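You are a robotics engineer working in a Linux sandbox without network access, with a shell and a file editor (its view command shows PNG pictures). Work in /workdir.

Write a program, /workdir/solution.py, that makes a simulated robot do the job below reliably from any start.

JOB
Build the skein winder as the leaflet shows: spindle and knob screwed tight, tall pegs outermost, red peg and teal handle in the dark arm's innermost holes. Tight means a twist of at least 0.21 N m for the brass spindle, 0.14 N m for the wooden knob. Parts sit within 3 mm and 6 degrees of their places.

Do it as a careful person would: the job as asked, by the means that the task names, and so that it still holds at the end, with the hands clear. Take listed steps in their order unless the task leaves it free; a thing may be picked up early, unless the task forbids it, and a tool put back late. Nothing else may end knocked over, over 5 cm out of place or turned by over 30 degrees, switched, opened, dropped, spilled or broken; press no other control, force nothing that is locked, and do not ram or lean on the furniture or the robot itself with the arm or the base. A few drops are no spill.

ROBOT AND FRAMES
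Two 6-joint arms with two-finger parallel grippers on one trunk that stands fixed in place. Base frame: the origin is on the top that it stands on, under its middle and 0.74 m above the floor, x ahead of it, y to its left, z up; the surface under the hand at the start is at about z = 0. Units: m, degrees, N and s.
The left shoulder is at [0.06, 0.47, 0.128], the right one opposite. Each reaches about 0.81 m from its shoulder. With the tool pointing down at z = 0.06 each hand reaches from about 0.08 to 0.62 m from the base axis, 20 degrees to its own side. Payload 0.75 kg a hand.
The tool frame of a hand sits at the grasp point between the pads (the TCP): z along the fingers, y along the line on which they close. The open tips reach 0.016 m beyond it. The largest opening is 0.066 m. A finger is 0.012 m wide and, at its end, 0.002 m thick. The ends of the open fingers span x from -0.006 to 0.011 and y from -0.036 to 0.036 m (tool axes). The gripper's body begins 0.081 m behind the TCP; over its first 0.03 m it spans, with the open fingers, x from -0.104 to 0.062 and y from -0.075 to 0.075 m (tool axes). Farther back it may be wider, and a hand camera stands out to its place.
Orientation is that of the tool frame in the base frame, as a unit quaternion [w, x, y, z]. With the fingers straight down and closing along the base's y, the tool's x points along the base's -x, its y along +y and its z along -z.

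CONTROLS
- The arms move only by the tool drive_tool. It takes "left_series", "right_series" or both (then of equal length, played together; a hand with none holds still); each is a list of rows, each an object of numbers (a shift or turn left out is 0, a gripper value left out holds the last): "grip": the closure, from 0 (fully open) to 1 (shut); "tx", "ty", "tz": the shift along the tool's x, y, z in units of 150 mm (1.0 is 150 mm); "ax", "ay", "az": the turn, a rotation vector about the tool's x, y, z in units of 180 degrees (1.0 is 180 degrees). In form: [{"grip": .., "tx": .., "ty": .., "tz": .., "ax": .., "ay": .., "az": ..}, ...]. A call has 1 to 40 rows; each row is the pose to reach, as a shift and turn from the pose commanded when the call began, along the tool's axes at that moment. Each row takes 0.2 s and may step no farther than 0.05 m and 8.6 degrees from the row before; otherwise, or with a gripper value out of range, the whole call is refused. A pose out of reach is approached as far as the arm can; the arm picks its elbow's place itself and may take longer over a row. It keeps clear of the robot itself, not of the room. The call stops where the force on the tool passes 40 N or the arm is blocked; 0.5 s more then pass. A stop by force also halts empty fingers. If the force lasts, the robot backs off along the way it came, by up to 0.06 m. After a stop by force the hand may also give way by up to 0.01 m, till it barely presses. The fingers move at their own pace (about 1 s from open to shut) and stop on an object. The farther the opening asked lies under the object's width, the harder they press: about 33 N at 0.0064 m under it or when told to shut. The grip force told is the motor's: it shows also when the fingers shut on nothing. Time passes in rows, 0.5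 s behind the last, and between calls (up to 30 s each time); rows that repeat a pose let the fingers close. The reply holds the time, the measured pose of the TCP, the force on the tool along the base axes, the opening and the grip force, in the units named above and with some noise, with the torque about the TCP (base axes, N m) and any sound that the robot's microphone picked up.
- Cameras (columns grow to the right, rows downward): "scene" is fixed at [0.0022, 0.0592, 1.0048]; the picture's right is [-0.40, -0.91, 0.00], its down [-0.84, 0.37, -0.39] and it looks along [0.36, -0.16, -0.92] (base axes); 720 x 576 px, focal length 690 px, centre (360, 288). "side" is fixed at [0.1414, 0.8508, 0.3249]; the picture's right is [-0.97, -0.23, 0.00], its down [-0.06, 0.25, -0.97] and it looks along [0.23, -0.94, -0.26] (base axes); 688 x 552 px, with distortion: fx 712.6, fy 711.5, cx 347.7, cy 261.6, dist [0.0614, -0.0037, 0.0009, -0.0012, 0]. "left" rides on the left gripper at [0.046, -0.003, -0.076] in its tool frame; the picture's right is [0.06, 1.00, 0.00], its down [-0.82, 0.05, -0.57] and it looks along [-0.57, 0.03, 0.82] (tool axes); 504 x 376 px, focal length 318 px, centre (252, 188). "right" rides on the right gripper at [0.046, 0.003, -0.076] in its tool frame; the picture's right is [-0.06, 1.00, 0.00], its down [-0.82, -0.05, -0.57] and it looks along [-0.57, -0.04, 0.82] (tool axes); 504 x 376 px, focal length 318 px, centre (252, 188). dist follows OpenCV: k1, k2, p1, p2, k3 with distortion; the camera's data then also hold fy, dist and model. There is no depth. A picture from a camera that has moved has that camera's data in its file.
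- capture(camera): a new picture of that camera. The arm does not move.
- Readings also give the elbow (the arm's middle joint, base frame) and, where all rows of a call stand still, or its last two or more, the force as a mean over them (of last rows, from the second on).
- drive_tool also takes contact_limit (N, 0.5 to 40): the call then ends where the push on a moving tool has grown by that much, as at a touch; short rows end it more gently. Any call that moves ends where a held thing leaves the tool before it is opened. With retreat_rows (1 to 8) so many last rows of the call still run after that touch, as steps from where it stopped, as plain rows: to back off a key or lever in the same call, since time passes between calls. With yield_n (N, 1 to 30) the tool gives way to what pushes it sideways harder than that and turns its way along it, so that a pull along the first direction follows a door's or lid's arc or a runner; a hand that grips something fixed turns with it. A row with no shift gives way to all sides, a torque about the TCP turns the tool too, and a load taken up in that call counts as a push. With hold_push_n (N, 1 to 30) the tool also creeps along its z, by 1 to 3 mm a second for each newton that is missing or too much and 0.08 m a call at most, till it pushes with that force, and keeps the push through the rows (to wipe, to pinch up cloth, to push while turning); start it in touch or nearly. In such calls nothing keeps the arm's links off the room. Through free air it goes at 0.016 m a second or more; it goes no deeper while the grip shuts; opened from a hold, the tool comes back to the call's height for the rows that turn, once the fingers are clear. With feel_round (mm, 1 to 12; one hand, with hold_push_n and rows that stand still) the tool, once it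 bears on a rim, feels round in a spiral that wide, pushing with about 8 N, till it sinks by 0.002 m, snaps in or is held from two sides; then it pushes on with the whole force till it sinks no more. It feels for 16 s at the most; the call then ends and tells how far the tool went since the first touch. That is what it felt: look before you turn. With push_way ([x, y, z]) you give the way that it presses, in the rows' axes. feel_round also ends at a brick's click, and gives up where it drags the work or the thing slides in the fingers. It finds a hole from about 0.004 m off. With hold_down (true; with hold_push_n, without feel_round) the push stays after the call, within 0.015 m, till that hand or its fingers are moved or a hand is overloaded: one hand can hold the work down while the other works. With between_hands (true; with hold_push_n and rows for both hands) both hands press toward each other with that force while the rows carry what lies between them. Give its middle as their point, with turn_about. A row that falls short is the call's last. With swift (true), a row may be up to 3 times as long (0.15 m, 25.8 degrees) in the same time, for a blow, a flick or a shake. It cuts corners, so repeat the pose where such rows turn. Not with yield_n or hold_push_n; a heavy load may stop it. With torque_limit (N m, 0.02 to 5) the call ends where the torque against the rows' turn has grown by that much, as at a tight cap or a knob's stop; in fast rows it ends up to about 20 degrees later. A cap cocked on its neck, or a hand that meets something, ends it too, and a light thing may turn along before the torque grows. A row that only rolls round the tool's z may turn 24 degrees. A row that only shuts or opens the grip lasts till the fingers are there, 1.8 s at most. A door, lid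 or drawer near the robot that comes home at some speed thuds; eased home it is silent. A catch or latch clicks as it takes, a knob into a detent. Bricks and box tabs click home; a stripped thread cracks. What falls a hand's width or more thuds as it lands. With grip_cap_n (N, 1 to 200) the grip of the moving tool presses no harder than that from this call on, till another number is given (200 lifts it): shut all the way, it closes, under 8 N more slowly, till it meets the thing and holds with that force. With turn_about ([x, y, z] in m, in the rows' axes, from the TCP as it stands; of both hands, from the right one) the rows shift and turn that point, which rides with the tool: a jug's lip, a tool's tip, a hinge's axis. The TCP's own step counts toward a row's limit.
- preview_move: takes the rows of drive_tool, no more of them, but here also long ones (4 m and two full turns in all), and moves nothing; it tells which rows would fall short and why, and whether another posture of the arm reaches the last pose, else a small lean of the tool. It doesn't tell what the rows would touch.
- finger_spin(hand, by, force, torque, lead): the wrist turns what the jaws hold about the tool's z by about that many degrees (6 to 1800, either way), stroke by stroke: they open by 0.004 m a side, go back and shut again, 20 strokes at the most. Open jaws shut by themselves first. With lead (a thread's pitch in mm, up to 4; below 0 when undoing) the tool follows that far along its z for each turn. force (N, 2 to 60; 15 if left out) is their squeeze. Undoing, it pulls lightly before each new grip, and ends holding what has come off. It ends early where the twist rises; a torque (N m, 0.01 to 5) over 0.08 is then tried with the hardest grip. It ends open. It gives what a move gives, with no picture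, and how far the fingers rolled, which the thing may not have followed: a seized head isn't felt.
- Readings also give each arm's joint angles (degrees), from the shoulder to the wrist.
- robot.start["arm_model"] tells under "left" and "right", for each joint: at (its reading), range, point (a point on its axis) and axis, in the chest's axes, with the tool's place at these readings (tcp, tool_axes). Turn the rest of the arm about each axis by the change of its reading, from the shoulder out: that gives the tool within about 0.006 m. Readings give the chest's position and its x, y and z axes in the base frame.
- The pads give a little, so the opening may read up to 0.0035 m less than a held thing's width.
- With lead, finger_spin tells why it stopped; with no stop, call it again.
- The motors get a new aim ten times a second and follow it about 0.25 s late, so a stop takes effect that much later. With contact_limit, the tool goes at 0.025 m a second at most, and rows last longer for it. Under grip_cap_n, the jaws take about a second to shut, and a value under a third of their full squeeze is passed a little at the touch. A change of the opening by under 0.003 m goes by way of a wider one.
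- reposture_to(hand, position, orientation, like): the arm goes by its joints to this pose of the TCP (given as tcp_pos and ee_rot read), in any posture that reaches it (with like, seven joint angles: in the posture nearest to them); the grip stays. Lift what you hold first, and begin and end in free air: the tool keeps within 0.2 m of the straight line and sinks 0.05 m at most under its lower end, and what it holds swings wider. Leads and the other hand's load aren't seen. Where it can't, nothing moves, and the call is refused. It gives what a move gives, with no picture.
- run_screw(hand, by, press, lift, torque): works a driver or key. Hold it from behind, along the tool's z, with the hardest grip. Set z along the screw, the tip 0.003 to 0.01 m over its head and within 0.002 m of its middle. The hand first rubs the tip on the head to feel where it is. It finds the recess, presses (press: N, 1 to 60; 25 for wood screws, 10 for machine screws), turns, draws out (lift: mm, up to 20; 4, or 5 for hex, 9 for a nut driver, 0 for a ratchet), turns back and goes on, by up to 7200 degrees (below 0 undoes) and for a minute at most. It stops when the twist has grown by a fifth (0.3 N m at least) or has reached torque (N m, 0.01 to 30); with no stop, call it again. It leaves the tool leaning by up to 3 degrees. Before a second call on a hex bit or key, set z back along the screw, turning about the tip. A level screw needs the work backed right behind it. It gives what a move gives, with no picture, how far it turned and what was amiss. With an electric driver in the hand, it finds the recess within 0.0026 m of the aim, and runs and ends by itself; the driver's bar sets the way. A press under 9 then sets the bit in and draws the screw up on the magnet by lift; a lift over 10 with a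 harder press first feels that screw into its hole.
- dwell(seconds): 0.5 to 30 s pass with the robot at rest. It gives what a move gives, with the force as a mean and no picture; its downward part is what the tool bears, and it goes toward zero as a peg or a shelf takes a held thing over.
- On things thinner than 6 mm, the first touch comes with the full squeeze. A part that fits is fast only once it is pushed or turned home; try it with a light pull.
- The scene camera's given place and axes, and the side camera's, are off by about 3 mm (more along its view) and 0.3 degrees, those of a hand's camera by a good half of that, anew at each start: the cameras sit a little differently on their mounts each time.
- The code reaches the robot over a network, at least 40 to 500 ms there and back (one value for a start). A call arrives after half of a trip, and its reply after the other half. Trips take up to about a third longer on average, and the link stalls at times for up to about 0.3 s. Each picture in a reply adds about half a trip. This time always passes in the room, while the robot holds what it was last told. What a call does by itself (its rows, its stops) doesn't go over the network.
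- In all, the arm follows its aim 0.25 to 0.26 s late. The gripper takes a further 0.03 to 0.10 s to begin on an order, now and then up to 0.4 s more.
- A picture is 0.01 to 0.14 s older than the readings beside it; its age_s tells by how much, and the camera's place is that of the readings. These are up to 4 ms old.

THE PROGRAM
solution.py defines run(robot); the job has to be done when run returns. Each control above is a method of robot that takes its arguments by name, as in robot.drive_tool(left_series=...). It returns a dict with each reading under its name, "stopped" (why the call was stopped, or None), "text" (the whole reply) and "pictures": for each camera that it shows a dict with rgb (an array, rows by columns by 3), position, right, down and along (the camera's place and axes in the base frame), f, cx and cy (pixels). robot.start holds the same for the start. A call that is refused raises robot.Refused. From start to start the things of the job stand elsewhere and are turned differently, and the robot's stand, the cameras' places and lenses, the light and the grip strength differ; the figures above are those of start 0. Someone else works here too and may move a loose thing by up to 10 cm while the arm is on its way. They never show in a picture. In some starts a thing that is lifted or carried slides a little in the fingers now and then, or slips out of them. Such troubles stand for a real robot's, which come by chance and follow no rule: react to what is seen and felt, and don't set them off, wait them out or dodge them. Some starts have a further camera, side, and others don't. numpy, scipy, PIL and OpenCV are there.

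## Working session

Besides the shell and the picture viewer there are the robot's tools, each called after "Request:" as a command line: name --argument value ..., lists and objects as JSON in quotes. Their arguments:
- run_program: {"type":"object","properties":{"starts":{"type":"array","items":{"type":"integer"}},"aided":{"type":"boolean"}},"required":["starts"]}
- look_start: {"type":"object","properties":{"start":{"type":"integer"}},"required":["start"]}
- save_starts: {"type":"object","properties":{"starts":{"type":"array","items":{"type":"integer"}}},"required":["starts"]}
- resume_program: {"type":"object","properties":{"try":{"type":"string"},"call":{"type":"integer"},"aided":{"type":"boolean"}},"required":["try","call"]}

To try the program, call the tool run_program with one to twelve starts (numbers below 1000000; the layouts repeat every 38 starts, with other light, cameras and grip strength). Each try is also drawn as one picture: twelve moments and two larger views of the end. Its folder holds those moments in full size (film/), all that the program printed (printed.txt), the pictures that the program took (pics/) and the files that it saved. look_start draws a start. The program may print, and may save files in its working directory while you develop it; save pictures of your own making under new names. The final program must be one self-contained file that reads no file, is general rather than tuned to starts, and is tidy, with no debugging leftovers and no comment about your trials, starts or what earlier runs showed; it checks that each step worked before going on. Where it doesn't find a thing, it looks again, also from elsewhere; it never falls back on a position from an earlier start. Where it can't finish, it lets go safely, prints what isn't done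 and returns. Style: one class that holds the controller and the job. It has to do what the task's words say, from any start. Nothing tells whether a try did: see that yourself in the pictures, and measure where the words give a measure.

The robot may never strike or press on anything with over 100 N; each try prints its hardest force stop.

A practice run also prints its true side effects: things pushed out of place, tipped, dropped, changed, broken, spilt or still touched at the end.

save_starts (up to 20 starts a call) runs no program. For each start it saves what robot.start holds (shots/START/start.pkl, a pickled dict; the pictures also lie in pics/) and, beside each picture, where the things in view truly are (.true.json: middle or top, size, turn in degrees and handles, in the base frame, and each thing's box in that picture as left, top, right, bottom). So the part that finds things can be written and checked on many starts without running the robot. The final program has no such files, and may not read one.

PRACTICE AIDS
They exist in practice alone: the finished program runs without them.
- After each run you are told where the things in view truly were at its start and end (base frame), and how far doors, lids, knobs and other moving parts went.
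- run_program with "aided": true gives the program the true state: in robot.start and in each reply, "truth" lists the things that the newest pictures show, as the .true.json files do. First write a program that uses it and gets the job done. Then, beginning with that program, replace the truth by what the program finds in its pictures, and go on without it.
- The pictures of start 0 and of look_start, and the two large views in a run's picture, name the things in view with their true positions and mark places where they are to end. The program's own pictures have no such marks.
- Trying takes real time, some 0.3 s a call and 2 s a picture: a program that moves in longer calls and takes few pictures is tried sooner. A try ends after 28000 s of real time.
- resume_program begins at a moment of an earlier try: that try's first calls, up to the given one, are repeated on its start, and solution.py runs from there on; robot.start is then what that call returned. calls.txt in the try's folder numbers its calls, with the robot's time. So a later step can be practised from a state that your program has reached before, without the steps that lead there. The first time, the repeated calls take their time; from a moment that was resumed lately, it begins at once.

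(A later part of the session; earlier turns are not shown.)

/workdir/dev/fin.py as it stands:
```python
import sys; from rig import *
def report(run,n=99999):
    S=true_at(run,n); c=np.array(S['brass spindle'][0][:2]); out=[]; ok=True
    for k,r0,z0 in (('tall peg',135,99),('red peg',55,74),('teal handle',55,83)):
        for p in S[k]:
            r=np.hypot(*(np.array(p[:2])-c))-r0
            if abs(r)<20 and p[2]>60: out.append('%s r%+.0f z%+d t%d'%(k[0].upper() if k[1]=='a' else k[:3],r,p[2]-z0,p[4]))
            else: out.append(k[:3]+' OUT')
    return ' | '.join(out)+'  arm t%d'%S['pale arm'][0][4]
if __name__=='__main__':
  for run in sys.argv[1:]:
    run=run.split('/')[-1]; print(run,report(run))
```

Request:
run_program --starts '[153,156,158,161,163,164,165,167,168,169,186,189]' --aided true

```text
start 153: the program ran to its end; ended at 2500 s after 1476 calls; force stops 0; side effects: none; picture: runs/044_start153/film.png
truly, at the start (base frame, m): winder foot middle [0.244, 0.018, 0.01], turned 177.0 degrees; cross foot middle [0.477, 0.054, 0.01], turned -79.0 degrees; nylon washer middle [0.19, -0.194, 0.028], turned -88.0 degrees; nylon washer middle [0.192, -0.264, 0.028], turned -88.0 degrees; pale arm middle [0.264, 0.145, 0.008], turned -21.0 degrees; dark arm middle [0.258, 0.313, 0.008], turned -7.0 degrees; tall peg middle [0.402, -0.166, 0.057], turned -88.0 degrees; tall peg middle [0.404, -0.221, 0.057], turned -88.0 degrees; tall peg middle [0.406, -0.276, 0.057], turned -88.0 degrees; tall peg middle [0.344, -0.223, 0.057], turned -88.0 degrees; red peg middle [0.267, -0.344, 0.024], turned -150.0 degrees; teal handle middle [0.484, -0.21, 0.034], turned 33.0 degrees; brass spindle middle [0.296, -0.053, 0.034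], turned 13.0 degrees; wooden knob middle [0.402, -0.386, 0.01], turned 104.0 degrees; peg board middle [0.291, -0.225, 0.013], turned -88.0 degrees; glue bottle middle [0.693, -0.373, 0.088], turned -78.0 degrees
truly, at the end (base frame, m): winder foot middle [0.227, -0.019, 0.01], turned -174.0 degrees; cross foot middle [0.227, -0.019, 0.01], turned -83.0 degrees; nylon washer middle [0.227, -0.02, 0.043], turned -54.0 degrees; nylon washer middle [0.227, -0.019, 0.062], turned -53.0 degrees; pale arm middle [0.227, -0.019, 0.053], turned -36.0 degrees; dark arm middle [0.227, -0.02, 0.053], turned -126.0 degrees; tall peg middle [0.307, 0.089, 0.1], turned 12.0 degrees; tall peg middle [0.147, -0.128, 0.099], turned -37.0 degrees; tall peg middle [0.335, -0.099, 0.099], turned -126.0 degrees; tall peg middle [0.118, 0.06, 0.099], turned 48.0 degrees; red peg middle [0.259, 0.025, 0.074], turned -81.0 degrees; teal handle middle [0.194, -0.064, 0.083], turned -153.0 degrees; brass spindle middle [0.227, -0.019, 0.038], turned -43.0 degrees; wooden knob middle [0.227, -0.019, 0.075], turned 133.0 degrees; roof frame middle [0.298, 0.477, 0.025], turned -90.0 degrees; yellow bird middle [0.388, 0.503, 0.04], turned -90.0 degrees
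205 s: the foot is in place
290 s: the cross foot is in place
569 s: the spindle took a twist of 0.36 N m
580 s: the spindle is in place
647 s: the first washer is in place
755 s: the pale arm is in place
997 s: the dark arm is in place
1120 s: the second washer is in place
1489 s: the knob took a twist of 0.34 N m
1501 s: the knob is in place
1647 s: the tall peg 1 is in place
1824 s: the tall peg 2 is in place
1991 s: the tall peg 3 is in place
2134 s: the tall peg 4 is in place
2298 s: the red peg is in place
2451 s: the handle is in place
2493 s: the skein winder is built

start 156: the program ran to its end; ended at 2157 s after 1428 calls; force stops 0; side effects: none; picture: runs/044_start156/film.png
truly, at the start (base frame, m): winder foot middle [0.356, 0.017, 0.01], turned 179.0 degrees; cross foot middle [0.373, 0.125, 0.01], turned -21.0 degrees; nylon washer middle [0.227, -0.241, 0.028], turned -95.0 degrees; nylon washer middle [0.221, -0.311, 0.028], turned -95.0 degrees; pale arm middle [0.331, 0.236, 0.008], turned -4.0 degrees; dark arm middle [0.433, 0.331, 0.008], turned 2.0 degrees; tall peg middle [0.441, -0.238, 0.057], turned -95.0 degrees; tall peg middle [0.436, -0.293, 0.057], turned -95.0 degrees; tall peg middle [0.432, -0.348, 0.057], turned -95.0 degrees; tall peg middle [0.377, -0.288, 0.057], turned -95.0 degrees; red peg middle [0.459, -0.055, 0.024], turned 87.0 degrees; teal handle middle [0.22, -0.125, 0.034], turned 71.0 degrees; brass spindle middle [0.229, 0.117, 0.034], turned -81.0 degrees; wooden knob middle [0.441, -0.142, 0.01], turned 117.0 degrees; peg board middle [0.324, -0.284, 0.013], turned -95.0 degrees; glue bottle middle [0.693, -0.373, 0.088], turned -78.0 degrees
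truly, at the end (base frame, m): winder foot middle [0.251, -0.046, 0.01], turned 179.0 degrees; cross foot middle [0.251, -0.046, 0.01], turned 89.0 degrees; nylon washer middle [0.251, -0.047, 0.043], turned -50.0 degrees; nylon washer middle [0.251, -0.046, 0.062], turned -49.0 degrees; pale arm middle [0.251, -0.046, 0.053], turned -67.0 degrees; dark arm middle [0.251, -0.047, 0.053], turned 23.0 degrees; tall peg middle [0.375, 0.006, 0.1], turned 98.0 degrees; tall peg middle [0.126, -0.098, 0.099], turned 98.0 degrees; tall peg middle [0.302, -0.171, 0.099], turned -157.0 degrees; tall peg middle [0.199, 0.078, 0.1], turned -23.0 degrees; red peg middle [0.301, -0.026, 0.074], turned 64.0 degrees; teal handle middle [0.2, -0.068, 0.083], turned 81.0 degrees; brass spindle middle [0.251, -0.046, 0.038], turned -122.0 degrees; wooden knob middle [0.251, -0.046, 0.075], turned 90.0 degrees; roof frame middle [0.298, 0.477, 0.025], turned -90.0 degrees; yellow bird middle [0.388, 0.503, 0.04], turned -90.0 degrees
233 s: the foot is in place
293 s: the cross foot is in place
558 s: the spindle took a twist of 0.37 N m
569 s: the spindle is in place
675 s: the first washer is in place
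776 s: the pale arm is in place
838 s: the dark arm is in place
913 s: the second washer is in place
1230 s: the knob took a twist of 0.26 N m
1239 s: the knob is in place
1347 s: the tall peg 1 is in place
1510 s: the tall peg 2 is in place
1656 s: the tall peg 3 is in place
1799 s: the tall peg 4 is in place
1954 s: the red peg is in place
2113 s: the handle is in place
2152 s: the skein winder is built

start 158: the program ran to its end; ended at 1827 s after 1380 calls; force stops 0; side effects: none; picture: runs/044_start158/film.png
truly, at the start (base frame, m): winder foot middle [0.17, 0.01, 0.01], turned -140.0 degrees; cross foot middle [0.401, -0.018, 0.01], turned -83.0 degrees; nylon washer middle [0.23, -0.273, 0.028], turned -90.0 degrees; nylon washer middle [0.23, -0.343, 0.028], turned -90.0 degrees; pale arm middle [0.315, 0.168, 0.008], turned -2.0 degrees; dark arm middle [0.314, 0.247, 0.008], turned -1.0 degrees; tall peg middle [0.443, -0.253, 0.057], turned -90.0 degrees; tall peg middle [0.443, -0.308, 0.057], turned -90.0 degrees; tall peg middle [0.443, -0.363, 0.057], turned -90.0 degrees; tall peg middle [0.383, -0.308, 0.057], turned -90.0 degrees; red peg middle [0.069, -0.168, 0.024], turned 96.0 degrees; teal handle middle [0.096, -0.336, 0.034], turned -67.0 degrees; brass spindle middle [0.526, -0.338, 0.034], turned 72.0 degrees; wooden knob middle [0.374, -0.242, 0.028], turned 133.0 degrees; yellow bird middle [0.338, 0.453, 0.04], turned -90.0 degrees; slotted arch middle [0.393, 0.427, 0.035], turned -90.0 degrees
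truly, at the end (base frame, m): winder foot middle [0.255, -0.04, 0.01], turned -130.0 degrees; cross foot middle [0.255, -0.041, 0.01], turned 140.0 degrees; nylon washer middle [0.254, -0.041, 0.043], turned -33.0 degrees; nylon washer middle [0.255, -0.041, 0.062], turned -32.0 degrees; pale arm middle [0.255, -0.041, 0.053], turned -49.0 degrees; dark arm middle [0.255, -0.041, 0.053], turned 41.0 degrees; tall peg middle [0.356, 0.048, 0.1], turned 66.0 degrees; tall peg middle [0.153, -0.129, 0.099], turned -49.0 degrees; tall peg middle [0.343, -0.142, 0.099], turned -139.0 degrees; tall peg middle [0.166, 0.061, 0.099], turned -51.0 degrees; red peg middle [0.296, -0.005, 0.074], turned 105.0 degrees; teal handle middle [0.213, -0.077, 0.083], turned 4.0 degrees; brass spindle middle [0.255, -0.04, 0.038], turned 30.0 degrees; wooden knob middle [0.255, -0.04, 0.075], turned -114.0 degrees; yellow bird middle [0.338, 0.453, 0.04], turned -90.0 degrees; roof frame middle [0.248, 0.427, 0.025], turned -90.0 degrees
156 s: the foot is in place
206 s: the cross foot is in place
416 s: the spindle took a twist of 0.38 N m
424 s: the spindle is in place
498 s: the first washer is in place
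566 s: the pale arm is in place
626 s: the dark arm is in place
712 s: the second washer is in place
971 s: the knob took a twist of 0.26 N m
979 s: the knob is in place
1061 s: the tall peg 1 is in place
1212 s: the tall peg 2 is in place
1335 s: the tall peg 3 is in place
1446 s: the tall peg 4 is in place
1594 s: the red peg is in place
1784 s: the handle is in place
1823 s: the skein winder is built

start 161: the program ran to its end; ended at 2216 s after 1524 calls; force stops 0; side effects: none; picture: runs/044_start161/film.png
truly, at the start (base frame, m): winder foot middle [0.284, 0.004, 0.01], turned -142.0 degrees; cross foot middle [0.221, 0.163, 0.01], turned 7.0 degrees; nylon washer middle [0.195, -0.181, 0.028], turned -89.0 degrees; nylon washer middle [0.196, -0.251, 0.028], turned -89.0 degrees; pale arm middle [0.325, 0.345, 0.008], turned -1.0 degrees; dark arm middle [0.319, 0.233, 0.008], turned 179.0 degrees; tall peg middle [0.408, -0.159, 0.057], turned -89.0 degrees; tall peg middle [0.408, -0.214, 0.057], turned -89.0 degrees; tall peg middle [0.409, -0.269, 0.057], turned -89.0 degrees; tall peg middle [0.348, -0.214, 0.057], turned -89.0 degrees; red peg middle [0.52, -0.262, 0.024], turned 151.0 degrees; teal handle middle [0.413, -0.018, 0.034], turned -20.0 degrees; brass spindle middle [0.287, -0.079, 0.014], turned 170.0 degrees; wooden knob middle [0.137, -0.203, 0.01], turned -65.0 degrees; peg board middle [0.296, -0.215, 0.013], turned -89.0 degrees; skein winder leaflet middle [0.591, -0.006, 0.133], turned -90.0 degrees
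truly, at the end (base frame, m): winder foot middle [0.254, 0.004, 0.01], turned -23.0 degrees; cross foot middle [0.254, 0.004, 0.01], turned 67.0 degrees; nylon washer middle [0.254, 0.005, 0.043], turned -52.0 degrees; nylon washer middle [0.254, 0.005, 0.062], turned -51.0 degrees; pale arm middle [0.254, 0.005, 0.053], turned -77.0 degrees; dark arm middle [0.254, 0.004, 0.053], turned 13.0 degrees; tall peg middle [0.123, -0.025, 0.1], turned 59.0 degrees; tall peg middle [0.386, 0.034, 0.099], turned 27.0 degrees; tall peg middle [0.283, -0.127, 0.099], turned -62.0 degrees; tall peg middle [0.225, 0.136, 0.099], turned -48.0 degrees; red peg middle [0.201, -0.008, 0.074], turned -106.0 degrees; teal handle middle [0.308, 0.016, 0.083], turned -18.0 degrees; brass spindle middle [0.254, 0.004, 0.038], turned 172.0 degrees; wooden knob middle [0.254, 0.004, 0.075], turned 0.0 degrees; yellow bird middle [0.338, 0.503, 0.04], turned -90.0 degrees; roof frame middle [0.248, 0.477, 0.025], turned -90.0 degrees
254 s: the foot is in place
311 s: the cross foot is in place
608 s: the spindle took a twist of 0.40 N m
619 s: the spindle is in place
681 s: the first washer is in place
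771 s: the pale arm is in place
858 s: the dark arm is in place
921 s: the second washer is in place
1221 s: the knob took a twist of 0.29 N m
1230 s: the knob is in place
1346 s: the tall peg 1 is in place
1503 s: the tall peg 2 is in place
1633 s: the tall peg 3 is in place
1747 s: the tall peg 4 is in place
2004 s: the red peg is in place
2173 s: the handle is in place
2211 s: the skein winder is built

start 163: the program ran to its end; ended at 2074 s after 1494 calls; force stops 0; side effects: none; picture: runs/044_start163/film.png
truly, at the start (base frame, m): winder foot middle [0.325, -0.07, 0.01], turned 36.0 degrees; cross foot middle [0.323, 0.155, 0.01], turned -7.0 degrees; nylon washer middle [0.259, -0.242, 0.028], turned -103.0 degrees; nylon washer middle [0.243, -0.31, 0.028], turned -103.0 degrees; pale arm middle [0.36, 0.229, 0.008], turned -4.0 degrees; dark arm middle [0.373, 0.337, 0.008], turned 11.0 degrees; tall peg middle [0.471, -0.269, 0.057], turned -103.0 degrees; tall peg middle [0.459, -0.323, 0.057], turned -103.0 degrees; tall peg middle [0.446, -0.377, 0.057], turned -103.0 degrees; tall peg middle [0.4, -0.31, 0.057], turned -103.0 degrees; red peg middle [0.52, -0.007, 0.024], turned 118.0 degrees; teal handle middle [0.532, -0.33, 0.034], turned 176.0 degrees; brass spindle middle [0.319, 0.061, 0.034], turned -130.0 degrees; wooden knob middle [0.201, -0.255, 0.01], turned 94.0 degrees; yellow bird middle [0.388, 0.503, 0.04], turned -90.0 degrees; slotted arch middle [0.443, 0.477, 0.035], turned -90.0 degrees
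truly, at the end (base frame, m): winder foot middle [0.267, -0.037, 0.01], turned -1.0 degrees; cross foot middle [0.267, -0.037, 0.01], turned 90.0 degrees; nylon washer middle [0.267, -0.037, 0.043], turned -56.0 degrees; nylon washer middle [0.267, -0.037, 0.062], turned -53.0 degrees; pale arm middle [0.267, -0.037, 0.053], turned -73.0 degrees; dark arm middle [0.267, -0.037, 0.053], turned 17.0 degrees; tall peg middle [0.138, -0.076, 0.1], turned -74.0 degrees; tall peg middle [0.396, 0.002, 0.099], turned 76.0 degrees; tall peg middle [0.306, -0.166, 0.099], turned -163.0 degrees; tall peg middle [0.228, 0.092, 0.099], turned -15.0 degrees; red peg middle [0.214, -0.053, 0.074], turned -151.0 degrees; teal handle middle [0.32, -0.021, 0.083], turned -166.0 degrees; brass spindle middle [0.267, -0.037, 0.038], turned -168.0 degrees; wooden knob middle [0.267, -0.037, 0.075], turned 173.0 degrees; roof frame middle [0.298, 0.477, 0.025], turned -90.0 degrees; yellow bird middle [0.388, 0.503, 0.04], turned -90.0 degrees
166 s: the foot is in place
233 s: the cross foot is in place
485 s: the spindle took a twist of 0.40 N m
495 s: the spindle is in place
568 s: the first washer is in place
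667 s: the pale arm is in place
873 s: the dark arm is in place
934 s: the second washer is in place
1232 s: the knob took a twist of 0.26 N m
1241 s: the knob is in place
1317 s: the tall peg 1 is in place
1450 s: the tall peg 2 is in place
1619 s: the tall peg 3 is in place
1745 s: the tall peg 4 is in place
1885 s: the red peg is in place
2037 s: the handle is in place
2070 s: the skein winder is built

start 164: the program ran to its end; ended at 1770 s after 1357 calls; force stops 0; side effects: none; picture: runs/044_start164/film.png
truly, at the start (base frame, m): winder foot middle [0.218, 0.033, 0.01], turned 72.0 degrees; cross foot middle [0.406, 0.046, 0.01], turned 67.0 degrees; nylon washer middle [0.27, -0.257, 0.028], turned -83.0 degrees; nylon washer middle [0.279, -0.326, 0.028], turned -83.0 degrees; pale arm middle [0.356, 0.209, 0.008], turned -1.0 degrees; dark arm middle [0.365, 0.315, 0.008], turned -10.0 degrees; tall peg middle [0.479, -0.21, 0.057], turned -83.0 degrees; tall peg middle [0.486, -0.265, 0.057], turned -83.0 degrees; tall peg middle [0.493, -0.319, 0.057], turned -83.0 degrees; tall peg middle [0.427, -0.272, 0.057], turned -83.0 degrees; red peg middle [0.493, -0.012, 0.024], turned 76.0 degrees; teal handle middle [0.402, -0.364, 0.034], turned -154.0 degrees; brass spindle middle [0.475, -0.116, 0.034], turned 145.0 degrees; wooden knob middle [0.343, -0.245, 0.028], turned 84.0 degrees; peg board middle [0.375, -0.279, 0.013], turned -83.0 degrees; skein winder leaflet middle [0.636, -0.046, 0.133], turned -91.0 degrees
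truly, at the end (base frame, m): winder foot middle [0.252, -0.024, 0.01], turned 51.0 degrees; cross foot middle [0.252, -0.024, 0.01], turned 141.0 degrees; nylon washer middle [0.251, -0.024, 0.043], turned -42.0 degrees; nylon washer middle [0.252, -0.024, 0.062], turned -42.0 degrees; pale arm middle [0.251, -0.024, 0.053], turned -52.0 degrees; dark arm middle [0.251, -0.024, 0.053], turned -142.0 degrees; tall peg middle [0.358, 0.058, 0.1], turned 49.0 degrees; tall peg middle [0.144, -0.107, 0.099], turned -52.0 degrees; tall peg middle [0.334, -0.131, 0.1], turned -137.0 degrees; tall peg middle [0.169, 0.083, 0.099], turned -9.0 degrees; red peg middle [0.295, 0.009, 0.074], turned 111.0 degrees; teal handle middle [0.208, -0.058, 0.083], turned 49.0 degrees; brass spindle middle [0.252, -0.024, 0.038], turned 105.0 degrees; wooden knob middle [0.252, -0.024, 0.075], turned 113.0 degrees; roof frame middle [0.298, 0.477, 0.025], turned -90.0 degrees; yellow bird middle [0.388, 0.503, 0.04], turned -90.0 degrees
153 s: the foot is in place
216 s: the cross foot is in place
453 s: the spindle took a twist of 0.41 N m
462 s: the spindle is in place
536 s: the first washer is in place
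616 s: the pale arm is in place
696 s: the dark arm is in place
775 s: the second washer is in place
1021 s: the knob took a twist of 0.30 N m
1030 s: the knob is in place
1124 s: the tall peg 1 is in place
1234 s: the tall peg 2 is in place
1295 s: setback, as the tall peg 2 is not where it was
1362 s: the tall peg 3 is in place
1479 s: the tall peg 4 is in place
1598 s: the red peg is in place
1727 s: the handle is in place
1766 s: the skein winder is built

start 165: the program ran to its end; ended at 2459 s after 1396 calls; force stops 0; side effects: none; picture: runs/044_start165/film.png
truly, at the start (base frame, m): winder foot middle [0.273, 0.065, 0.01], turned 13.0 degrees; cross foot middle [0.304, 0.147, 0.01], turned -3.0 degrees; nylon washer middle [0.233, -0.196, 0.028], turned -85.0 degrees; nylon washer middle [0.239, -0.266, 0.028], turned -85.0 degrees; pale arm middle [0.267, 0.255, 0.008], turned 2.0 degrees; dark arm middle [0.161, 0.331, 0.008], turned 176.0 degrees; tall peg middle [0.444, -0.159, 0.057], turned -85.0 degrees; tall peg middle [0.449, -0.214, 0.057], turned -85.0 degrees; tall peg middle [0.453, -0.269, 0.057], turned -85.0 degrees; tall peg middle [0.389, -0.219, 0.057], turned -85.0 degrees; red peg middle [0.155, -0.211, 0.024], turned 175.0 degrees; teal handle middle [0.385, -0.012, 0.034], turned 13.0 degrees; brass spindle middle [0.429, -0.38, 0.034], turned -6.0 degrees; wooden knob middle [0.199, -0.03, 0.01], turned -71.0 degrees; slotted arch middle [0.393, 0.477, 0.035], turned -90.0 degrees; yellow bird middle [0.338, 0.503, 0.04], turned -90.0 degrees
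truly, at the end (base frame, m): winder foot middle [0.251, -0.025, 0.01], turned -134.0 degrees; cross foot middle [0.251, -0.024, 0.01], turned -43.0 degrees; nylon washer middle [0.251, -0.024, 0.043], turned -40.0 degrees; nylon washer middle [0.251, -0.024, 0.062], turned -39.0 degrees; pale arm middle [0.251, -0.025, 0.053], turned -54.0 degrees; dark arm middle [0.251, -0.024, 0.053], turned -144.0 degrees; tall peg middle [0.36, 0.055, 0.1], turned 50.0 degrees; tall peg middle [0.142, -0.104, 0.099], turned -53.0 degrees; tall peg middle [0.331, -0.134, 0.099], turned -144.0 degrees; tall peg middle [0.172, 0.084, 0.1], turned -40.0 degrees; red peg middle [0.296, 0.008, 0.074], turned 159.0 degrees; teal handle middle [0.207, -0.057, 0.083], turned 6.0 degrees; brass spindle middle [0.251, -0.025, 0.038], turned 13.0 degrees; wooden knob middle [0.251, -0.025, 0.075], turned -78.0 degrees; yellow bird middle [0.338, 0.503, 0.04], turned -90.0 degrees; roof frame middle [0.248, 0.477, 0.025], turned -90.0 degrees
323 s: the foot is in place
450 s: the cross foot is in place
737 s: the spindle took a twist of 0.40 N m
748 s: the spindle is in place
833 s: the first washer is in place
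943 s: the pale arm is in place
1016 s: the dark arm is in place
1098 s: the second washer is in place
1436 s: the knob took a twist of 0.28 N m
1447 s: the knob is in place
1592 s: the tall peg 1 is in place
1768 s: the tall peg 2 is in place
1932 s: the tall peg 3 is in place
2098 s: the tall peg 4 is in place
2265 s: the red peg is in place
2415 s: the handle is in place
2452 s: the skein winder is built

start 167: the program ran to its end; ended at 2283 s after 1710 calls; force stops 0; side effects: none; picture: runs/044_start167/film.png
truly, at the start (base frame, m): winder foot middle [0.307, -0.058, 0.01], turned -161.0 degrees; cross foot middle [0.313, 0.048, 0.01], turned -5.0 degrees; nylon washer middle [0.261, -0.268, 0.028], turned -91.0 degrees; nylon washer middle [0.26, -0.338, 0.028], turned -91.0 degrees; pale arm middle [0.301, 0.152, 0.008], turned 12.0 degrees; dark arm middle [0.315, 0.269, 0.008], turned -172.0 degrees; tall peg middle [0.474, -0.251, 0.057], turned -91.0 degrees; tall peg middle [0.474, -0.306, 0.057], turned -91.0 degrees; tall peg middle [0.473, -0.361, 0.057], turned -91.0 degrees; tall peg middle [0.414, -0.305, 0.057], turned -91.0 degrees; red peg middle [0.347, -0.471, 0.024], turned 75.0 degrees; teal handle middle [0.416, -0.437, 0.034], turned -91.0 degrees; brass spindle middle [0.288, -0.182, 0.034], turned 80.0 degrees; wooden knob middle [0.559, -0.368, 0.01], turned -28.0 degrees; yellow bird middle [0.388, 0.453, 0.04], turned -90.0 degrees; slotted arch middle [0.443, 0.427, 0.035], turned -90.0 degrees
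truly, at the end (base frame, m): winder foot middle [0.256, -0.029, 0.01], turned -36.0 degrees; cross foot middle [0.256, -0.029, 0.01], turned 54.0 degrees; nylon washer middle [0.257, -0.029, 0.043], turned -80.0 degrees; nylon washer middle [0.256, -0.029, 0.062], turned -80.0 degrees; pale arm middle [0.256, -0.029, 0.053], turned -105.0 degrees; dark arm middle [0.256, -0.03, 0.053], turned -15.0 degrees; tall peg middle [0.126, 0.004, 0.1], turned -150.0 degrees; tall peg middle [0.387, -0.064, 0.099], turned 1.0 degrees; tall peg middle [0.222, -0.16, 0.099], turned -14.0 degrees; tall peg middle [0.29, 0.101, 0.099], turned -11.0 degrees; red peg middle [0.203, -0.015, 0.074], turned 60.0 degrees; teal handle middle [0.309, -0.044, 0.083], turned -106.0 degrees; brass spindle middle [0.256, -0.029, 0.038], turned 45.0 degrees; wooden knob middle [0.256, -0.029, 0.075], turned 152.0 degrees; roof frame middle [0.298, 0.427, 0.025], turned -90.0 degrees; yellow bird middle [0.388, 0.453, 0.04], turned -90.0 degrees
155 s: the foot is in place
217 s: the cross foot is in place
461 s: the spindle took a twist of 0.33 N m
471 s: the spindle is in place
532 s: the first washer is in place
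629 s: the pale arm is in place
800 s: the dark arm is in place
892 s: the second washer is in place
1276 s: the knob took a twist of 0.29 N m
1286 s: the knob is in place
1599 s: the tall peg 1 is in place
1711 s: the tall peg 2 is in place
1859 s: the tall peg 3 is in place
1990 s: the tall peg 4 is in place
2111 s: the red peg is in place
2242 s: the handle is in place
2276 s: the skein winder is built

start 168: the program ran to its end; ended at 2506 s after 1713 calls; force stops 0; side effects: none; picture: runs/044_start168/film.png
truly, at the start (base frame, m): winder foot middle [0.396, 0.027, 0.01], turned 164.0 degrees; cross foot middle [0.412, 0.136, 0.01], turned 4.0 degrees; nylon washer middle [0.285, -0.239, 0.028], turned -88.0 degrees; nylon washer middle [0.288, -0.309, 0.028], turned -88.0 degrees; pale arm middle [0.29, 0.206, 0.008], turned 180.0 degrees; dark arm middle [0.42, 0.298, 0.008], turned 5.0 degrees; tall peg middle [0.498, -0.212, 0.057], turned -88.0 degrees; tall peg middle [0.5, -0.267, 0.057], turned -88.0 degrees; tall peg middle [0.501, -0.322, 0.057], turned -88.0 degrees; tall peg middle [0.44, -0.269, 0.057], turned -88.0 degrees; red peg middle [0.287, -0.136, 0.024], turned 169.0 degrees; teal handle middle [0.277, -0.07, 0.034], turned 58.0 degrees; brass spindle middle [0.246, 0.053, 0.034], turned -133.0 degrees; wooden knob middle [0.218, -0.207, 0.01], turned -47.0 degrees; peg board middle [0.387, -0.271, 0.013], turned -88.0 degrees; skein winder leaflet middle [0.647, -0.023, 0.133], turned -90.0 degrees
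truly, at the end (base frame, m): winder foot middle [0.272, -0.039, 0.01], turned -122.0 degrees; cross foot middle [0.272, -0.039, 0.01], turned -32.0 degrees; nylon washer middle [0.272, -0.039, 0.043], turned -46.0 degrees; nylon washer middle [0.272, -0.039, 0.062], turned -46.0 degrees; pale arm middle [0.272, -0.039, 0.053], turned 118.0 degrees; dark arm middle [0.272, -0.039, 0.053], turned 28.0 degrees; tall peg middle [0.391, 0.024, 0.1], turned 62.0 degrees; tall peg middle [0.152, -0.102, 0.099], turned 43.0 degrees; tall peg middle [0.335, -0.158, 0.099], turned -46.0 degrees; tall peg middle [0.208, 0.08, 0.099], turned -48.0 degrees; red peg middle [0.32, -0.013, 0.074], turned -153.0 degrees; teal handle middle [0.223, -0.065, 0.083], turned 87.0 degrees; brass spindle middle [0.272, -0.039, 0.038], turned -90.0 degrees; wooden knob middle [0.272, -0.039, 0.075], turned 12.0 degrees; roof frame middle [0.298, 0.477, 0.025], turned -90.0 degrees; yellow finial middle [0.388, 0.435, 0.028], turned 90.0 degrees
302 s: the foot is in place
368 s: the cross foot is in place
605 s: the spindle took a twist of 0.37 N m
616 s: the spindle is in place
702 s: the first washer is in place
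802 s: the pale arm is in place
1025 s: the dark arm is in place
1110 s: the second washer is in place
1428 s: the knob took a twist of 0.26 N m
1437 s: the knob is in place
1568 s: the tall peg 1 is in place
1734 s: the tall peg 2 is in place
1934 s: the tall peg 3 is in place
2088 s: the tall peg 4 is in place
2315 s: the red peg is in place
2465 s: the handle is in place
2501 s: the skein winder is built

start 169: the program ran to its end; ended at 2441 s after 1563 calls; force stops 0; side effects: none; picture: runs/044_start169/film.png
truly, at the start (base frame, m): winder foot middle [0.178, 0.049, 0.01], turned 171.0 degrees; cross foot middle [0.447, 0.058, 0.01], turned 83.0 degrees; nylon washer middle [0.257, -0.26, 0.028], turned -87.0 degrees; nylon washer middle [0.261, -0.33, 0.028], turned -87.0 degrees; pale arm middle [0.361, 0.218, 0.008], turned 0.0 degrees; dark arm middle [0.332, 0.325, 0.008], turned -171.0 degrees; tall peg middle [0.469, -0.229, 0.057], turned -87.0 degrees; tall peg middle [0.472, -0.284, 0.057], turned -87.0 degrees; tall peg middle [0.475, -0.339, 0.057], turned -87.0 degrees; tall peg middle [0.412, -0.287, 0.057], turned -87.0 degrees; red peg middle [0.568, -0.4, 0.024], turned 57.0 degrees; teal handle middle [0.289, -0.077, 0.034], turned -81.0 degrees; brass spindle middle [0.335, 0.059, 0.034], turned -12.0 degrees; wooden knob middle [0.21, 0.165, 0.01], turned -109.0 degrees; skein winder leaflet middle [0.632, -0.031, 0.133], turned -90.0 degrees; peg board middle [0.36, -0.29, 0.013], turned -87.0 degrees
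truly, at the end (base frame, m): winder foot middle [0.254, -0.044, 0.01], turned 179.0 degrees; cross foot middle [0.254, -0.044, 0.01], turned 89.0 degrees; nylon washer middle [0.254, -0.045, 0.043], turned -44.0 degrees; nylon washer middle [0.254, -0.045, 0.062], turned 6.0 degrees; pale arm middle [0.254, -0.045, 0.053], turned -62.0 degrees; dark arm middle [0.254, -0.045, 0.053], turned -152.0 degrees; tall peg middle [0.373, 0.02, 0.1], turned 92.0 degrees; tall peg middle [0.135, -0.109, 0.099], turned -62.0 degrees; tall peg middle [0.318, -0.163, 0.099], turned -152.0 degrees; tall peg middle [0.19, 0.074, 0.1], turned -77.0 degrees; red peg middle [0.302, -0.018, 0.074], turned 69.0 degrees; teal handle middle [0.206, -0.071, 0.083], turned -95.0 degrees; brass spindle middle [0.254, -0.044, 0.038], turned -39.0 degrees; wooden knob middle [0.254, -0.044, 0.075], turned -106.0 degrees; roof frame middle [0.298, 0.477, 0.025], turned -90.0 degrees; yellow bird middle [0.388, 0.503, 0.04], turned -90.0 degrees
263 s: the foot is in place
335 s: the cross foot is in place
628 s: setback, as the spindle is not in the hand
736 s: the spindle took a twist of 0.41 N m
747 s: the spindle is in place
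816 s: the first washer is in place
907 s: the pale arm is in place
989 s: the dark arm is in place
1079 s: the second washer is in place
1401 s: the knob took a twist of 0.27 N m
1411 s: the knob is in place
1550 s: the tall peg 1 is in place
1690 s: the tall peg 2 is in place
1825 s: the tall peg 3 is in place
1900 s: setback, as the tall peg 1 is not where it was
1934 s: the tall peg 1 has come out
2004 s: the tall peg 4 is in place
2080 s: the tall peg 1 is in place
2216 s: the red peg is in place
2369 s: the handle is in place
2439 s: the skein winder is built

start 186: the program ran to its end; ended at 2000 s after 1625 calls; force stops 0; side effects: none; picture: runs/044_start186/film.png
truly, at the start (base frame, m): winder foot middle [0.339, -0.02, 0.01], turned 102.0 degrees; cross foot middle [0.325, 0.154, 0.01], turned 178.0 degrees; nylon washer middle [0.242, -0.223, 0.028], turned -89.0 degrees; nylon washer middle [0.243, -0.293, 0.028], turned -89.0 degrees; pale arm middle [0.338, 0.217, 0.008], turned 0.0 degrees; dark arm middle [0.278, 0.319, 0.008], turned 23.0 degrees; tall peg middle [0.455, -0.201, 0.057], turned -89.0 degrees; tall peg middle [0.455, -0.256, 0.057], turned -89.0 degrees; tall peg middle [0.456, -0.311, 0.057], turned -89.0 degrees; tall peg middle [0.395, -0.256, 0.057], turned -89.0 degrees; red peg middle [0.394, -0.384, 0.024], turned -153.0 degrees; teal handle middle [0.453, -0.062, 0.034], turned 10.0 degrees; brass spindle middle [0.26, -0.404, 0.014], turned 169.0 degrees; wooden knob middle [0.143, -0.31, 0.01], turned -79.0 degrees; slotted arch middle [0.393, 0.477, 0.035], turned -90.0 degrees; yellow bird middle [0.338, 0.503, 0.04], turned -90.0 degrees
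truly, at the end (base frame, m): winder foot middle [0.246, -0.044, 0.01], turned 38.0 degrees; cross foot middle [0.246, -0.044, 0.01], turned -51.0 degrees; nylon washer middle [0.247, -0.044, 0.043], turned -43.0 degrees; nylon washer middle [0.247, -0.044, 0.062], turned -41.0 degrees; pale arm middle [0.246, -0.044, 0.053], turned -61.0 degrees; dark arm middle [0.247, -0.044, 0.053], turned -151.0 degrees; tall peg middle [0.364, 0.022, 0.1], turned 89.0 degrees; tall peg middle [0.129, -0.11, 0.099], turned 104.0 degrees; tall peg middle [0.312, -0.162, 0.099], turned -150.0 degrees; tall peg middle [0.18, 0.074, 0.099], turned -46.0 degrees; red peg middle [0.294, -0.017, 0.074], turned -123.0 degrees; teal handle middle [0.198, -0.071, 0.083], turned 8.0 degrees; brass spindle middle [0.246, -0.044, 0.038], turned -168.0 degrees; wooden knob middle [0.246, -0.044, 0.075], turned -68.0 degrees; yellow bird middle [0.338, 0.503, 0.04], turned -90.0 degrees; roof frame middle [0.248, 0.477, 0.025], turned -90.0 degrees
150 s: the foot is in place
264 s: the cross foot is in place
602 s: the spindle took a twist of 0.35 N m
610 s: the spindle is in place
657 s: the first washer is in place
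752 s: the pale arm is in place
888 s: the dark arm is in place
962 s: the second washer is in place
1271 s: the knob took a twist of 0.30 N m
1278 s: the knob is in place
1349 s: the tall peg 1 is in place
1494 s: the tall peg 2 is in place
1602 s: the tall peg 3 is in place
1722 s: the tall peg 4 is in place
1844 s: the red peg is in place
1963 s: the handle is in place
1997 s: the skein winder is built

start 189: the program ran to its end; ended at 2314 s after 1564 calls; force stops 0; side effects: none; picture: runs/044_start189/film.png
truly, at the start (base frame, m): winder foot middle [0.407, -0.072, 0.01], turned 138.0 degrees; cross foot middle [0.377, 0.104, 0.01], turned -158.0 degrees; nylon washer middle [0.28, -0.263, 0.028], turned -88.0 degrees; nylon washer middle [0.283, -0.332, 0.028], turned -88.0 degrees; pale arm middle [0.418, 0.224, 0.008], turned 0.0 degrees; dark arm middle [0.425, 0.301, 0.008], turned 0.0 degrees; tall peg middle [0.492, -0.233, 0.057], turned -88.0 degrees; tall peg middle [0.495, -0.288, 0.057], turned -88.0 degrees; tall peg middle [0.497, -0.343, 0.057], turned -88.0 degrees; tall peg middle [0.435, -0.291, 0.057], turned -88.0 degrees; red peg middle [0.18, -0.048, 0.024], turned -134.0 degrees; teal handle middle [0.269, -0.088, 0.034], turned -20.0 degrees; brass spindle middle [0.192, -0.259, 0.034], turned -3.0 degrees; wooden knob middle [0.287, -0.418, 0.01], turned -129.0 degrees; yellow bird middle [0.388, 0.503, 0.04], turned -90.0 degrees; slotted arch middle [0.443, 0.477, 0.035], turned -90.0 degrees
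truly, at the end (base frame, m): winder foot middle [0.252, -0.046, 0.01], turned 5.0 degrees; cross foot middle [0.252, -0.046, 0.01], turned -85.0 degrees; nylon washer middle [0.252, -0.045, 0.043], turned -43.0 degrees; nylon washer middle [0.252, -0.045, 0.062], turned -44.0 degrees; pale arm middle [0.252, -0.045, 0.053], turned -59.0 degrees; dark arm middle [0.252, -0.045, 0.053], turned 31.0 degrees; tall peg middle [0.368, 0.024, 0.1], turned 91.0 degrees; tall peg middle [0.137, -0.115, 0.099], turned 135.0 degrees; tall peg middle [0.322, -0.161, 0.099], turned -146.0 degrees; tall peg middle [0.183, 0.07, 0.099], turned -13.0 degrees; red peg middle [0.299, -0.017, 0.074], turned -44.0 degrees; teal handle middle [0.205, -0.073, 0.083], turned -34.0 degrees; brass spindle middle [0.252, -0.046, 0.038], turned 3.0 degrees; wooden knob middle [0.252, -0.046, 0.075], turned -105.0 degrees; roof frame middle [0.298, 0.477, 0.025], turned -90.0 degrees; yellow bird middle [0.388, 0.503, 0.04], turned -90.0 degrees
295 s: the foot is in place
383 s: the cross foot is in place
611 s: the spindle took a twist of 0.41 N m
619 s: the spindle is in place
700 s: the first washer is in place
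784 s: the pale arm is in place
859 s: the dark arm is in place
1006 s: the second washer is in place
1482 s: the knob took a twist of 0.27 N m
1490 s: the knob is in place
1589 s: the tall peg 1 is in place
1728 s: the tall peg 2 is in place
1852 s: the tall peg 3 is in place
1980 s: the tall peg 4 is in place
2127 s: the red peg is in place
2278 s: the handle is in place
2309 s: the skein winder is built
```

```bash
cd /workdir/dev; cp -r ../src src_bak8; python3 fin.py $(cd ../runs; ls -d 044*) 2>&1 | cut -c1-200; for d in ../runs/044*; do echo "$(basename $d): $(grep -E 'SETBACK|STOP|way |MSG|NONE|inspected' $d/log.txt | sed -E 's/ +/ /g; s/; the commanded.*//' | cut -c1-70 | tr '\n' '|' | cut -c1-700)"; done
```

```text
044_start153 T r-1 z+1 t0 | T r+0 z+0 t0 | T r-1 z+0 t0 | T r-0 z+0 t0 | red r-1 z+0 t0 | tea r+1 z+0 t0  arm t0
044_start156 T r-1 z+1 t0 | T r+0 z+0 t0 | T r+0 z+0 t0 | T r-1 z+1 t0 | red r-1 z+0 t0 | tea r+1 z+0 t0  arm t0
044_start158 T r-1 z+1 t0 | T r+0 z+0 t0 | T r-0 z+0 t0 | T r-0 z+0 t0 | red r-1 z+0 t0 | tea r+1 z+0 t0  arm t0
044_start161 T r-1 z+1 t0 | T r+0 z+0 t0 | T r-1 z+0 t0 | T r+0 z+0 t0 | red r-1 z+0 t0 | tea r+0 z+0 t0  arm t0
044_start163 T r-0 z+1 t0 | T r-0 z+0 t0 | T r-0 z+0 t0 | T r-0 z+0 t0 | red r+0 z+0 t0 | tea r+0 z+0 t0  arm t0
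044_start164 T r-1 z+1 t0 | T r+1 z+0 t0 | T r-0 z+1 t0 | T r+0 z+0 t0 | red r-1 z+0 t0 | tea r+1 z+0 t0  arm t0
044_start165 T r+0 z+1 t0 | T r-0 z+0 t0 | T r+0 z+0 t0 | T r-0 z+1 t0 | red r+1 z+0 t0 | tea r-1 z+0 t0  arm t0
044_start167 T r-1 z+1 t0 | T r+1 z+0 t0 | T r+0 z+0 t0 | T r-1 z+0 t0 | red r-0 z+0 t0 | tea r+0 z+0 t0  arm t0
044_start168 T r-0 z+1 t0 | T r+1 z+0 t0 | T r-0 z+0 t0 | T r+0 z+0 t0 | red r-0 z+0 t0 | tea r+0 z+0 t0  arm t0
044_start169 T r+0 z+1 t0 | T r+1 z+0 t0 | T r+0 z+0 t0 | T r-1 z+1 t0 | red r-0 z+0 t0 | tea r+0 z+0 t0  arm t0
044_start186 T r+0 z+1 t0 | T r-1 z+0 t0 | T r+0 z+0 t0 | T r+0 z+0 t0 | red r+0 z+0 t0 | tea r+0 z+0 t0  arm t0
044_start189 T r+0 z+1 t0 | T r-1 z+0 t0 | T r-0 z+0 t0 | T r-0 z+0 t0 | red r+0 z+0 t0 | tea r-1 z+0 t0  arm t0
044_start153: 1041 . way 14 |
044_start156: 
044_start158: 1253 . way 15 |
044_start161: 
044_start163: 897 . steady NONE |
044_start164: 986 . SETBACK the tall peg 2 is not where it was |
044_start165: 
044_start167: 938 . steady NONE |
044_start168: 
044_start169: 372 . SETBACK the spindle is not in the hand |384 . inspected spindle [True, True] 0.3 0.1 z0.3 r0 -0 -0 P-3|1222 . SETBACK the tall peg 1 is not where it was |1240 . inspected tall peg 1 [False, True] -0.1 1.1 z3.9 r-9 2 0 P-9|1331 . inspected tall peg 1 [True, True] -0.1 -0.2 z0.3 r0 0 -0 P-8|1556 . inspected tall peg 1 [True, True] 0.1 0.4 z0.6 r0 -0 0 P-8|
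044_start186: 267 . way 78 |
044_start189: 732 . way 18 |768 . way 16 |
```

```bash
cd /workdir/dev; for d in ../runs/044*; do echo "$(basename $d): $(awk '/PART/{if(n)printf "%s:%d/%d ", n,h,s; n=$3 substr($4,1,1) ($3=="tall"?$5:""); h=0; s=0} /\. hover/{h++} /\. sunk/{s++} END{printf "%s:%d/%d", n,h,s}' $d/log.txt)"; done
```

```text
044_start153: footr:1/1 crossf:1/1 spindler:1/1 firstw:1/1 palea:1/1 darka:3/7 secondw:1/4 knobr:1/1 tallp1:1/1 tallp2:1/1 tallp3:1/1 tallp4:1/1 redp:1/1 handler:1/1
044_start156: handler:1/1 footl:1/1 crossf:1/1 spindlel:1/1 firstw:1/2 palea:1/2 darka:1/1 secondw:1/3 knobr:1/1 tallp1:1/1 tallp2:1/1 tallp3:1/1 tallp4:1/1 redp:1/1 handler:1/1
044_start158: footr:1/1 crossf:1/1 spindler:1/1 firstw:1/2 palea:1/1 darka:1/1 secondw:1/5 knobr:1/1 tallp1:1/1 tallp2:1/2 tallp3:1/1 tallp4:1/1 redp:1/1 handler:1/1 handler:1/1
044_start161: handler:1/1 footl:1/1 crossf:1/1 spindler:1/1 firstw:1/1 palea:1/2 darka:1/3 secondw:1/2 knobr:1/1 tallp1:1/1 tallp2:1/1 tallp3:1/1 tallp4:1/1 redp:3/3 handler:1/1
044_start163: footr:1/1 crossf:1/1 spindlel:1/1 firstw:1/1 palea:1/1 darka:3/7 secondw:1/1 knobr:1/1 tallp1:1/1 tallp2:1/1 tallp3:1/1 tallp4:1/1 redp:1/1 handler:1/1
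044_start164: footr:1/1 crossf:1/1 spindler:1/1 firstw:1/2 palea:1/2 darka:1/1 secondw:1/4 knobr:1/1 tallp1:1/1 tallp2:1/1 tallp3:0/0 tallp3:1/1 tallp4:1/1 redp:1/1 handler:1/1
044_start165: knobr:1/1 handlel:1/1 footl:1/1 crossf:1/2 spindler:1/1 firstw:1/2 palea:1/2 darka:1/1 secondw:1/2 knobr:1/1 tallp1:1/1 tallp2:1/1 tallp3:1/1 tallp4:1/1 redp:1/1 handlel:1/1
044_start167: footr:1/1 crossf:1/1 spindler:1/1 firstw:1/2 palea:1/2 darka:2/5 secondw:1/4 knobr:1/1 knobr:1/1 tallp1:5/5 tallp2:1/1 tallp3:1/1 tallp4:1/1 redp:1/1 handler:1/1
044_start168: redp:1/1 handler:1/1 footl:1/1 crossf:1/1 spindlel:1/1 firstw:1/2 palea:1/2 darka:3/8 secondw:1/2 knobr:1/1 tallp1:1/1 tallp2:1/1 tallp3:2/2 tallp4:1/1 redp:3/3 handler:1/1
044_start169: handler:1/1 footl:1/1 crossf:1/1 spindlel:1/1 firstw:1/1 palea:1/1 darka:1/2 secondw:1/5 knobl:1/1 tallp1:1/1 tallp2:1/1 tallp3:1/1 tallp4:0/0 tallp4:1/1 redp:1/2 handler:1/1
044_start186: footr:1/1 crossf:2/4 spindler:1/1 spindler:1/1 firstw:1/1 palea:1/1 darka:3/5 secondw:1/4 knobr:1/1 knobr:1/1 tallp1:1/1 tallp2:1/1 tallp3:1/1 tallp4:1/1 redp:1/1 handler:1/1
044_start189: redp:1/1 handlel:1/1 footr:1/1 crossf:1/2 spindler:1/1 firstw:1/2 palea:1/1 darka:1/2 secondw:2/6 knobr:1/1 knobr:1/1 knobr:1/1 knobr:1/1 tallp1:1/1 tallp2:1/1 tallp3:1/1 tallp4:1/1 redp:1/1 handlel:1/1
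```

```bash
cd /workdir/dev; W=110 ./sm 044_start186 200 330; W=110 ./sm 044_start169 330 420; W=110 ./sm 044_start189 690 900;  W=110 ./sm 044_start167 900 1180
```

```text
== /workdir/runs/044_start186/
200 S 1.1 0.6 z0.6 r0 -1 -0 P10 | 203 L -0.2 -0.3 z1.4 r-0 1 0 P1 | 207 released 0.4 0.0 z-0.2 r-0 1 0 P-6 | 207 DONE cross foot t=264 | 213 examined spindle True True  | 
213 PART spindle r 72 z34 g16 c5.8 REST | 234 H -7.9 -1.8 z-0.2 r-0 0 0 P-2 | 243 S -0.7 -1.1 z0.9 r0 0 0 P6 | 248 released -0.0 -1.4 z0.9 r0 -0 -0 P-8 | 252 examined spindle True True  | 
252 PART spindle r 60 z36 g16 c4.4  | 267 way 78  | 273 H -2.1 1.7 z25.4 r0 2 1 P-2 | 301 S 0.2 -0.7 z5.2 r0 1 1 P9 | 304 L 0.0 0.2 z4.7 r-0 1 1 P3 | 310 released 0.2 0.1 z4.8 r0 1 -0 P-7 | 
== /workdir/runs/044_start169/
343 R z-0.6 P-2 | 372 SETBACK the spindle is not in the hand  | 384 inspected spindle [True, True] 0.3 0.1 z0.3 r0 -0 -0 P-3 | 411 R z0.4 P-0 | 
== /workdir/runs/044_start189/
722 S 1.4 0.6 z4.2 r-1 1 0 P14 | 725 L 0.9 0.7 z4.5 r-1 2 1 P2 | 729 released -0.0 -0.2 z0.3 r0 1 -0 P-8 | 729 DONE second washer t=1006 | 732 examined knob True True  | 
732 PART knob r -132 z-1 g16 c8.6 REST | 732 way 18  | 754 H -6.8 -3.7 z0.5 r0 -0 0 P-2 | 760 S -2.9 -3.3 z0.5 r1 -0 0 P5 | 766 released 0.1 -0.2 z1.5 r1 0 -0 P-11 | 768 examined knob True True  | 
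768 PART knob r 60 z15 g16 c5.7 REST | 768 way 16  | 787 H -7.4 -0.0 z-0.9 r0 1 0 P-2 | 794 S 1.5 -1.7 z-0.1 r-1 0 1 P10 | 800 released 0.0 1.1 z0.2 r-0 0 0 P-9 | 802 examined knob True True  | 804 examined knob True True  | 
804 PART knob r -36 z18 g16 c5.0 REST | 826 H 1.1 -0.0 z7.5 r0 -0 0 P-2 | 833 S 0.6 0.4 z0.3 r-0 -0 0 P7 | 839 released 1.1 1.7 z0.0 r0 0 0 P-9 | 
839 PART knob r 0 z18 g16 c-0.0  | 859 H -0.7 0.5 z17.1 r0 -0 0 P1 | 866 S -0.1 -0.9 z7.2 r-1 -0 0 P7 | 869 L -0.3 -0.1 z7.4 r-1 0 1 P0 | 886 R z6.5 P-5 | 
== /workdir/runs/044_start167/
909 tight 0.05/2.1 0.13/2.3 0.12/2.2 0.13/2.3 0.24/3.1 0.32/3.2 0.29/3.2  | 917 released 0.2 -0.2 z-0.8 r1 0 0 P-6 | 917 DONE knob t=1286 | 
917 PART tall peg 1 r 24 z36 g16 c1.9  | 938 steady NONE  | 944 H 0.2 1.3 z17.9 r0 -1 0 P-6 | 963 S -1.6 -1.6 z1.9 r0 -0 -0 P5 | 966 L -8.6 -1.0 z10.9 r-0 -4 -0 P2 | 972 H 0.7 0.7 z24.3 r2 -2 0 P-6 | 1026 S -0.9 3.3 z1.9 r2 -0 0 P2 | 1027 L -6.2 1.0 z10.0 r2 -4 -1 P2 | 1035 H 0.5 -2.9 z22.9 r0 -1 -0 P-6 | 1093 S -0.2 0.1 z0.5 r1 -0 0 P-0 | 1094 L -0.9 0.3 z5.1 r1 -2 0 P-0 | 1103 H 0.7 -0.6 z21.4 r-0 -2 -0 P-7 | 1152 S -2.7 1.8 z1.2 r0 -0 -0 P4 | 1154 L -2.8 1.5 z10.5 r-0 -4 -0 P3 | 1161 H 2.1 1.2 z23.7 r-0 -2 0 P-6 | 
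```

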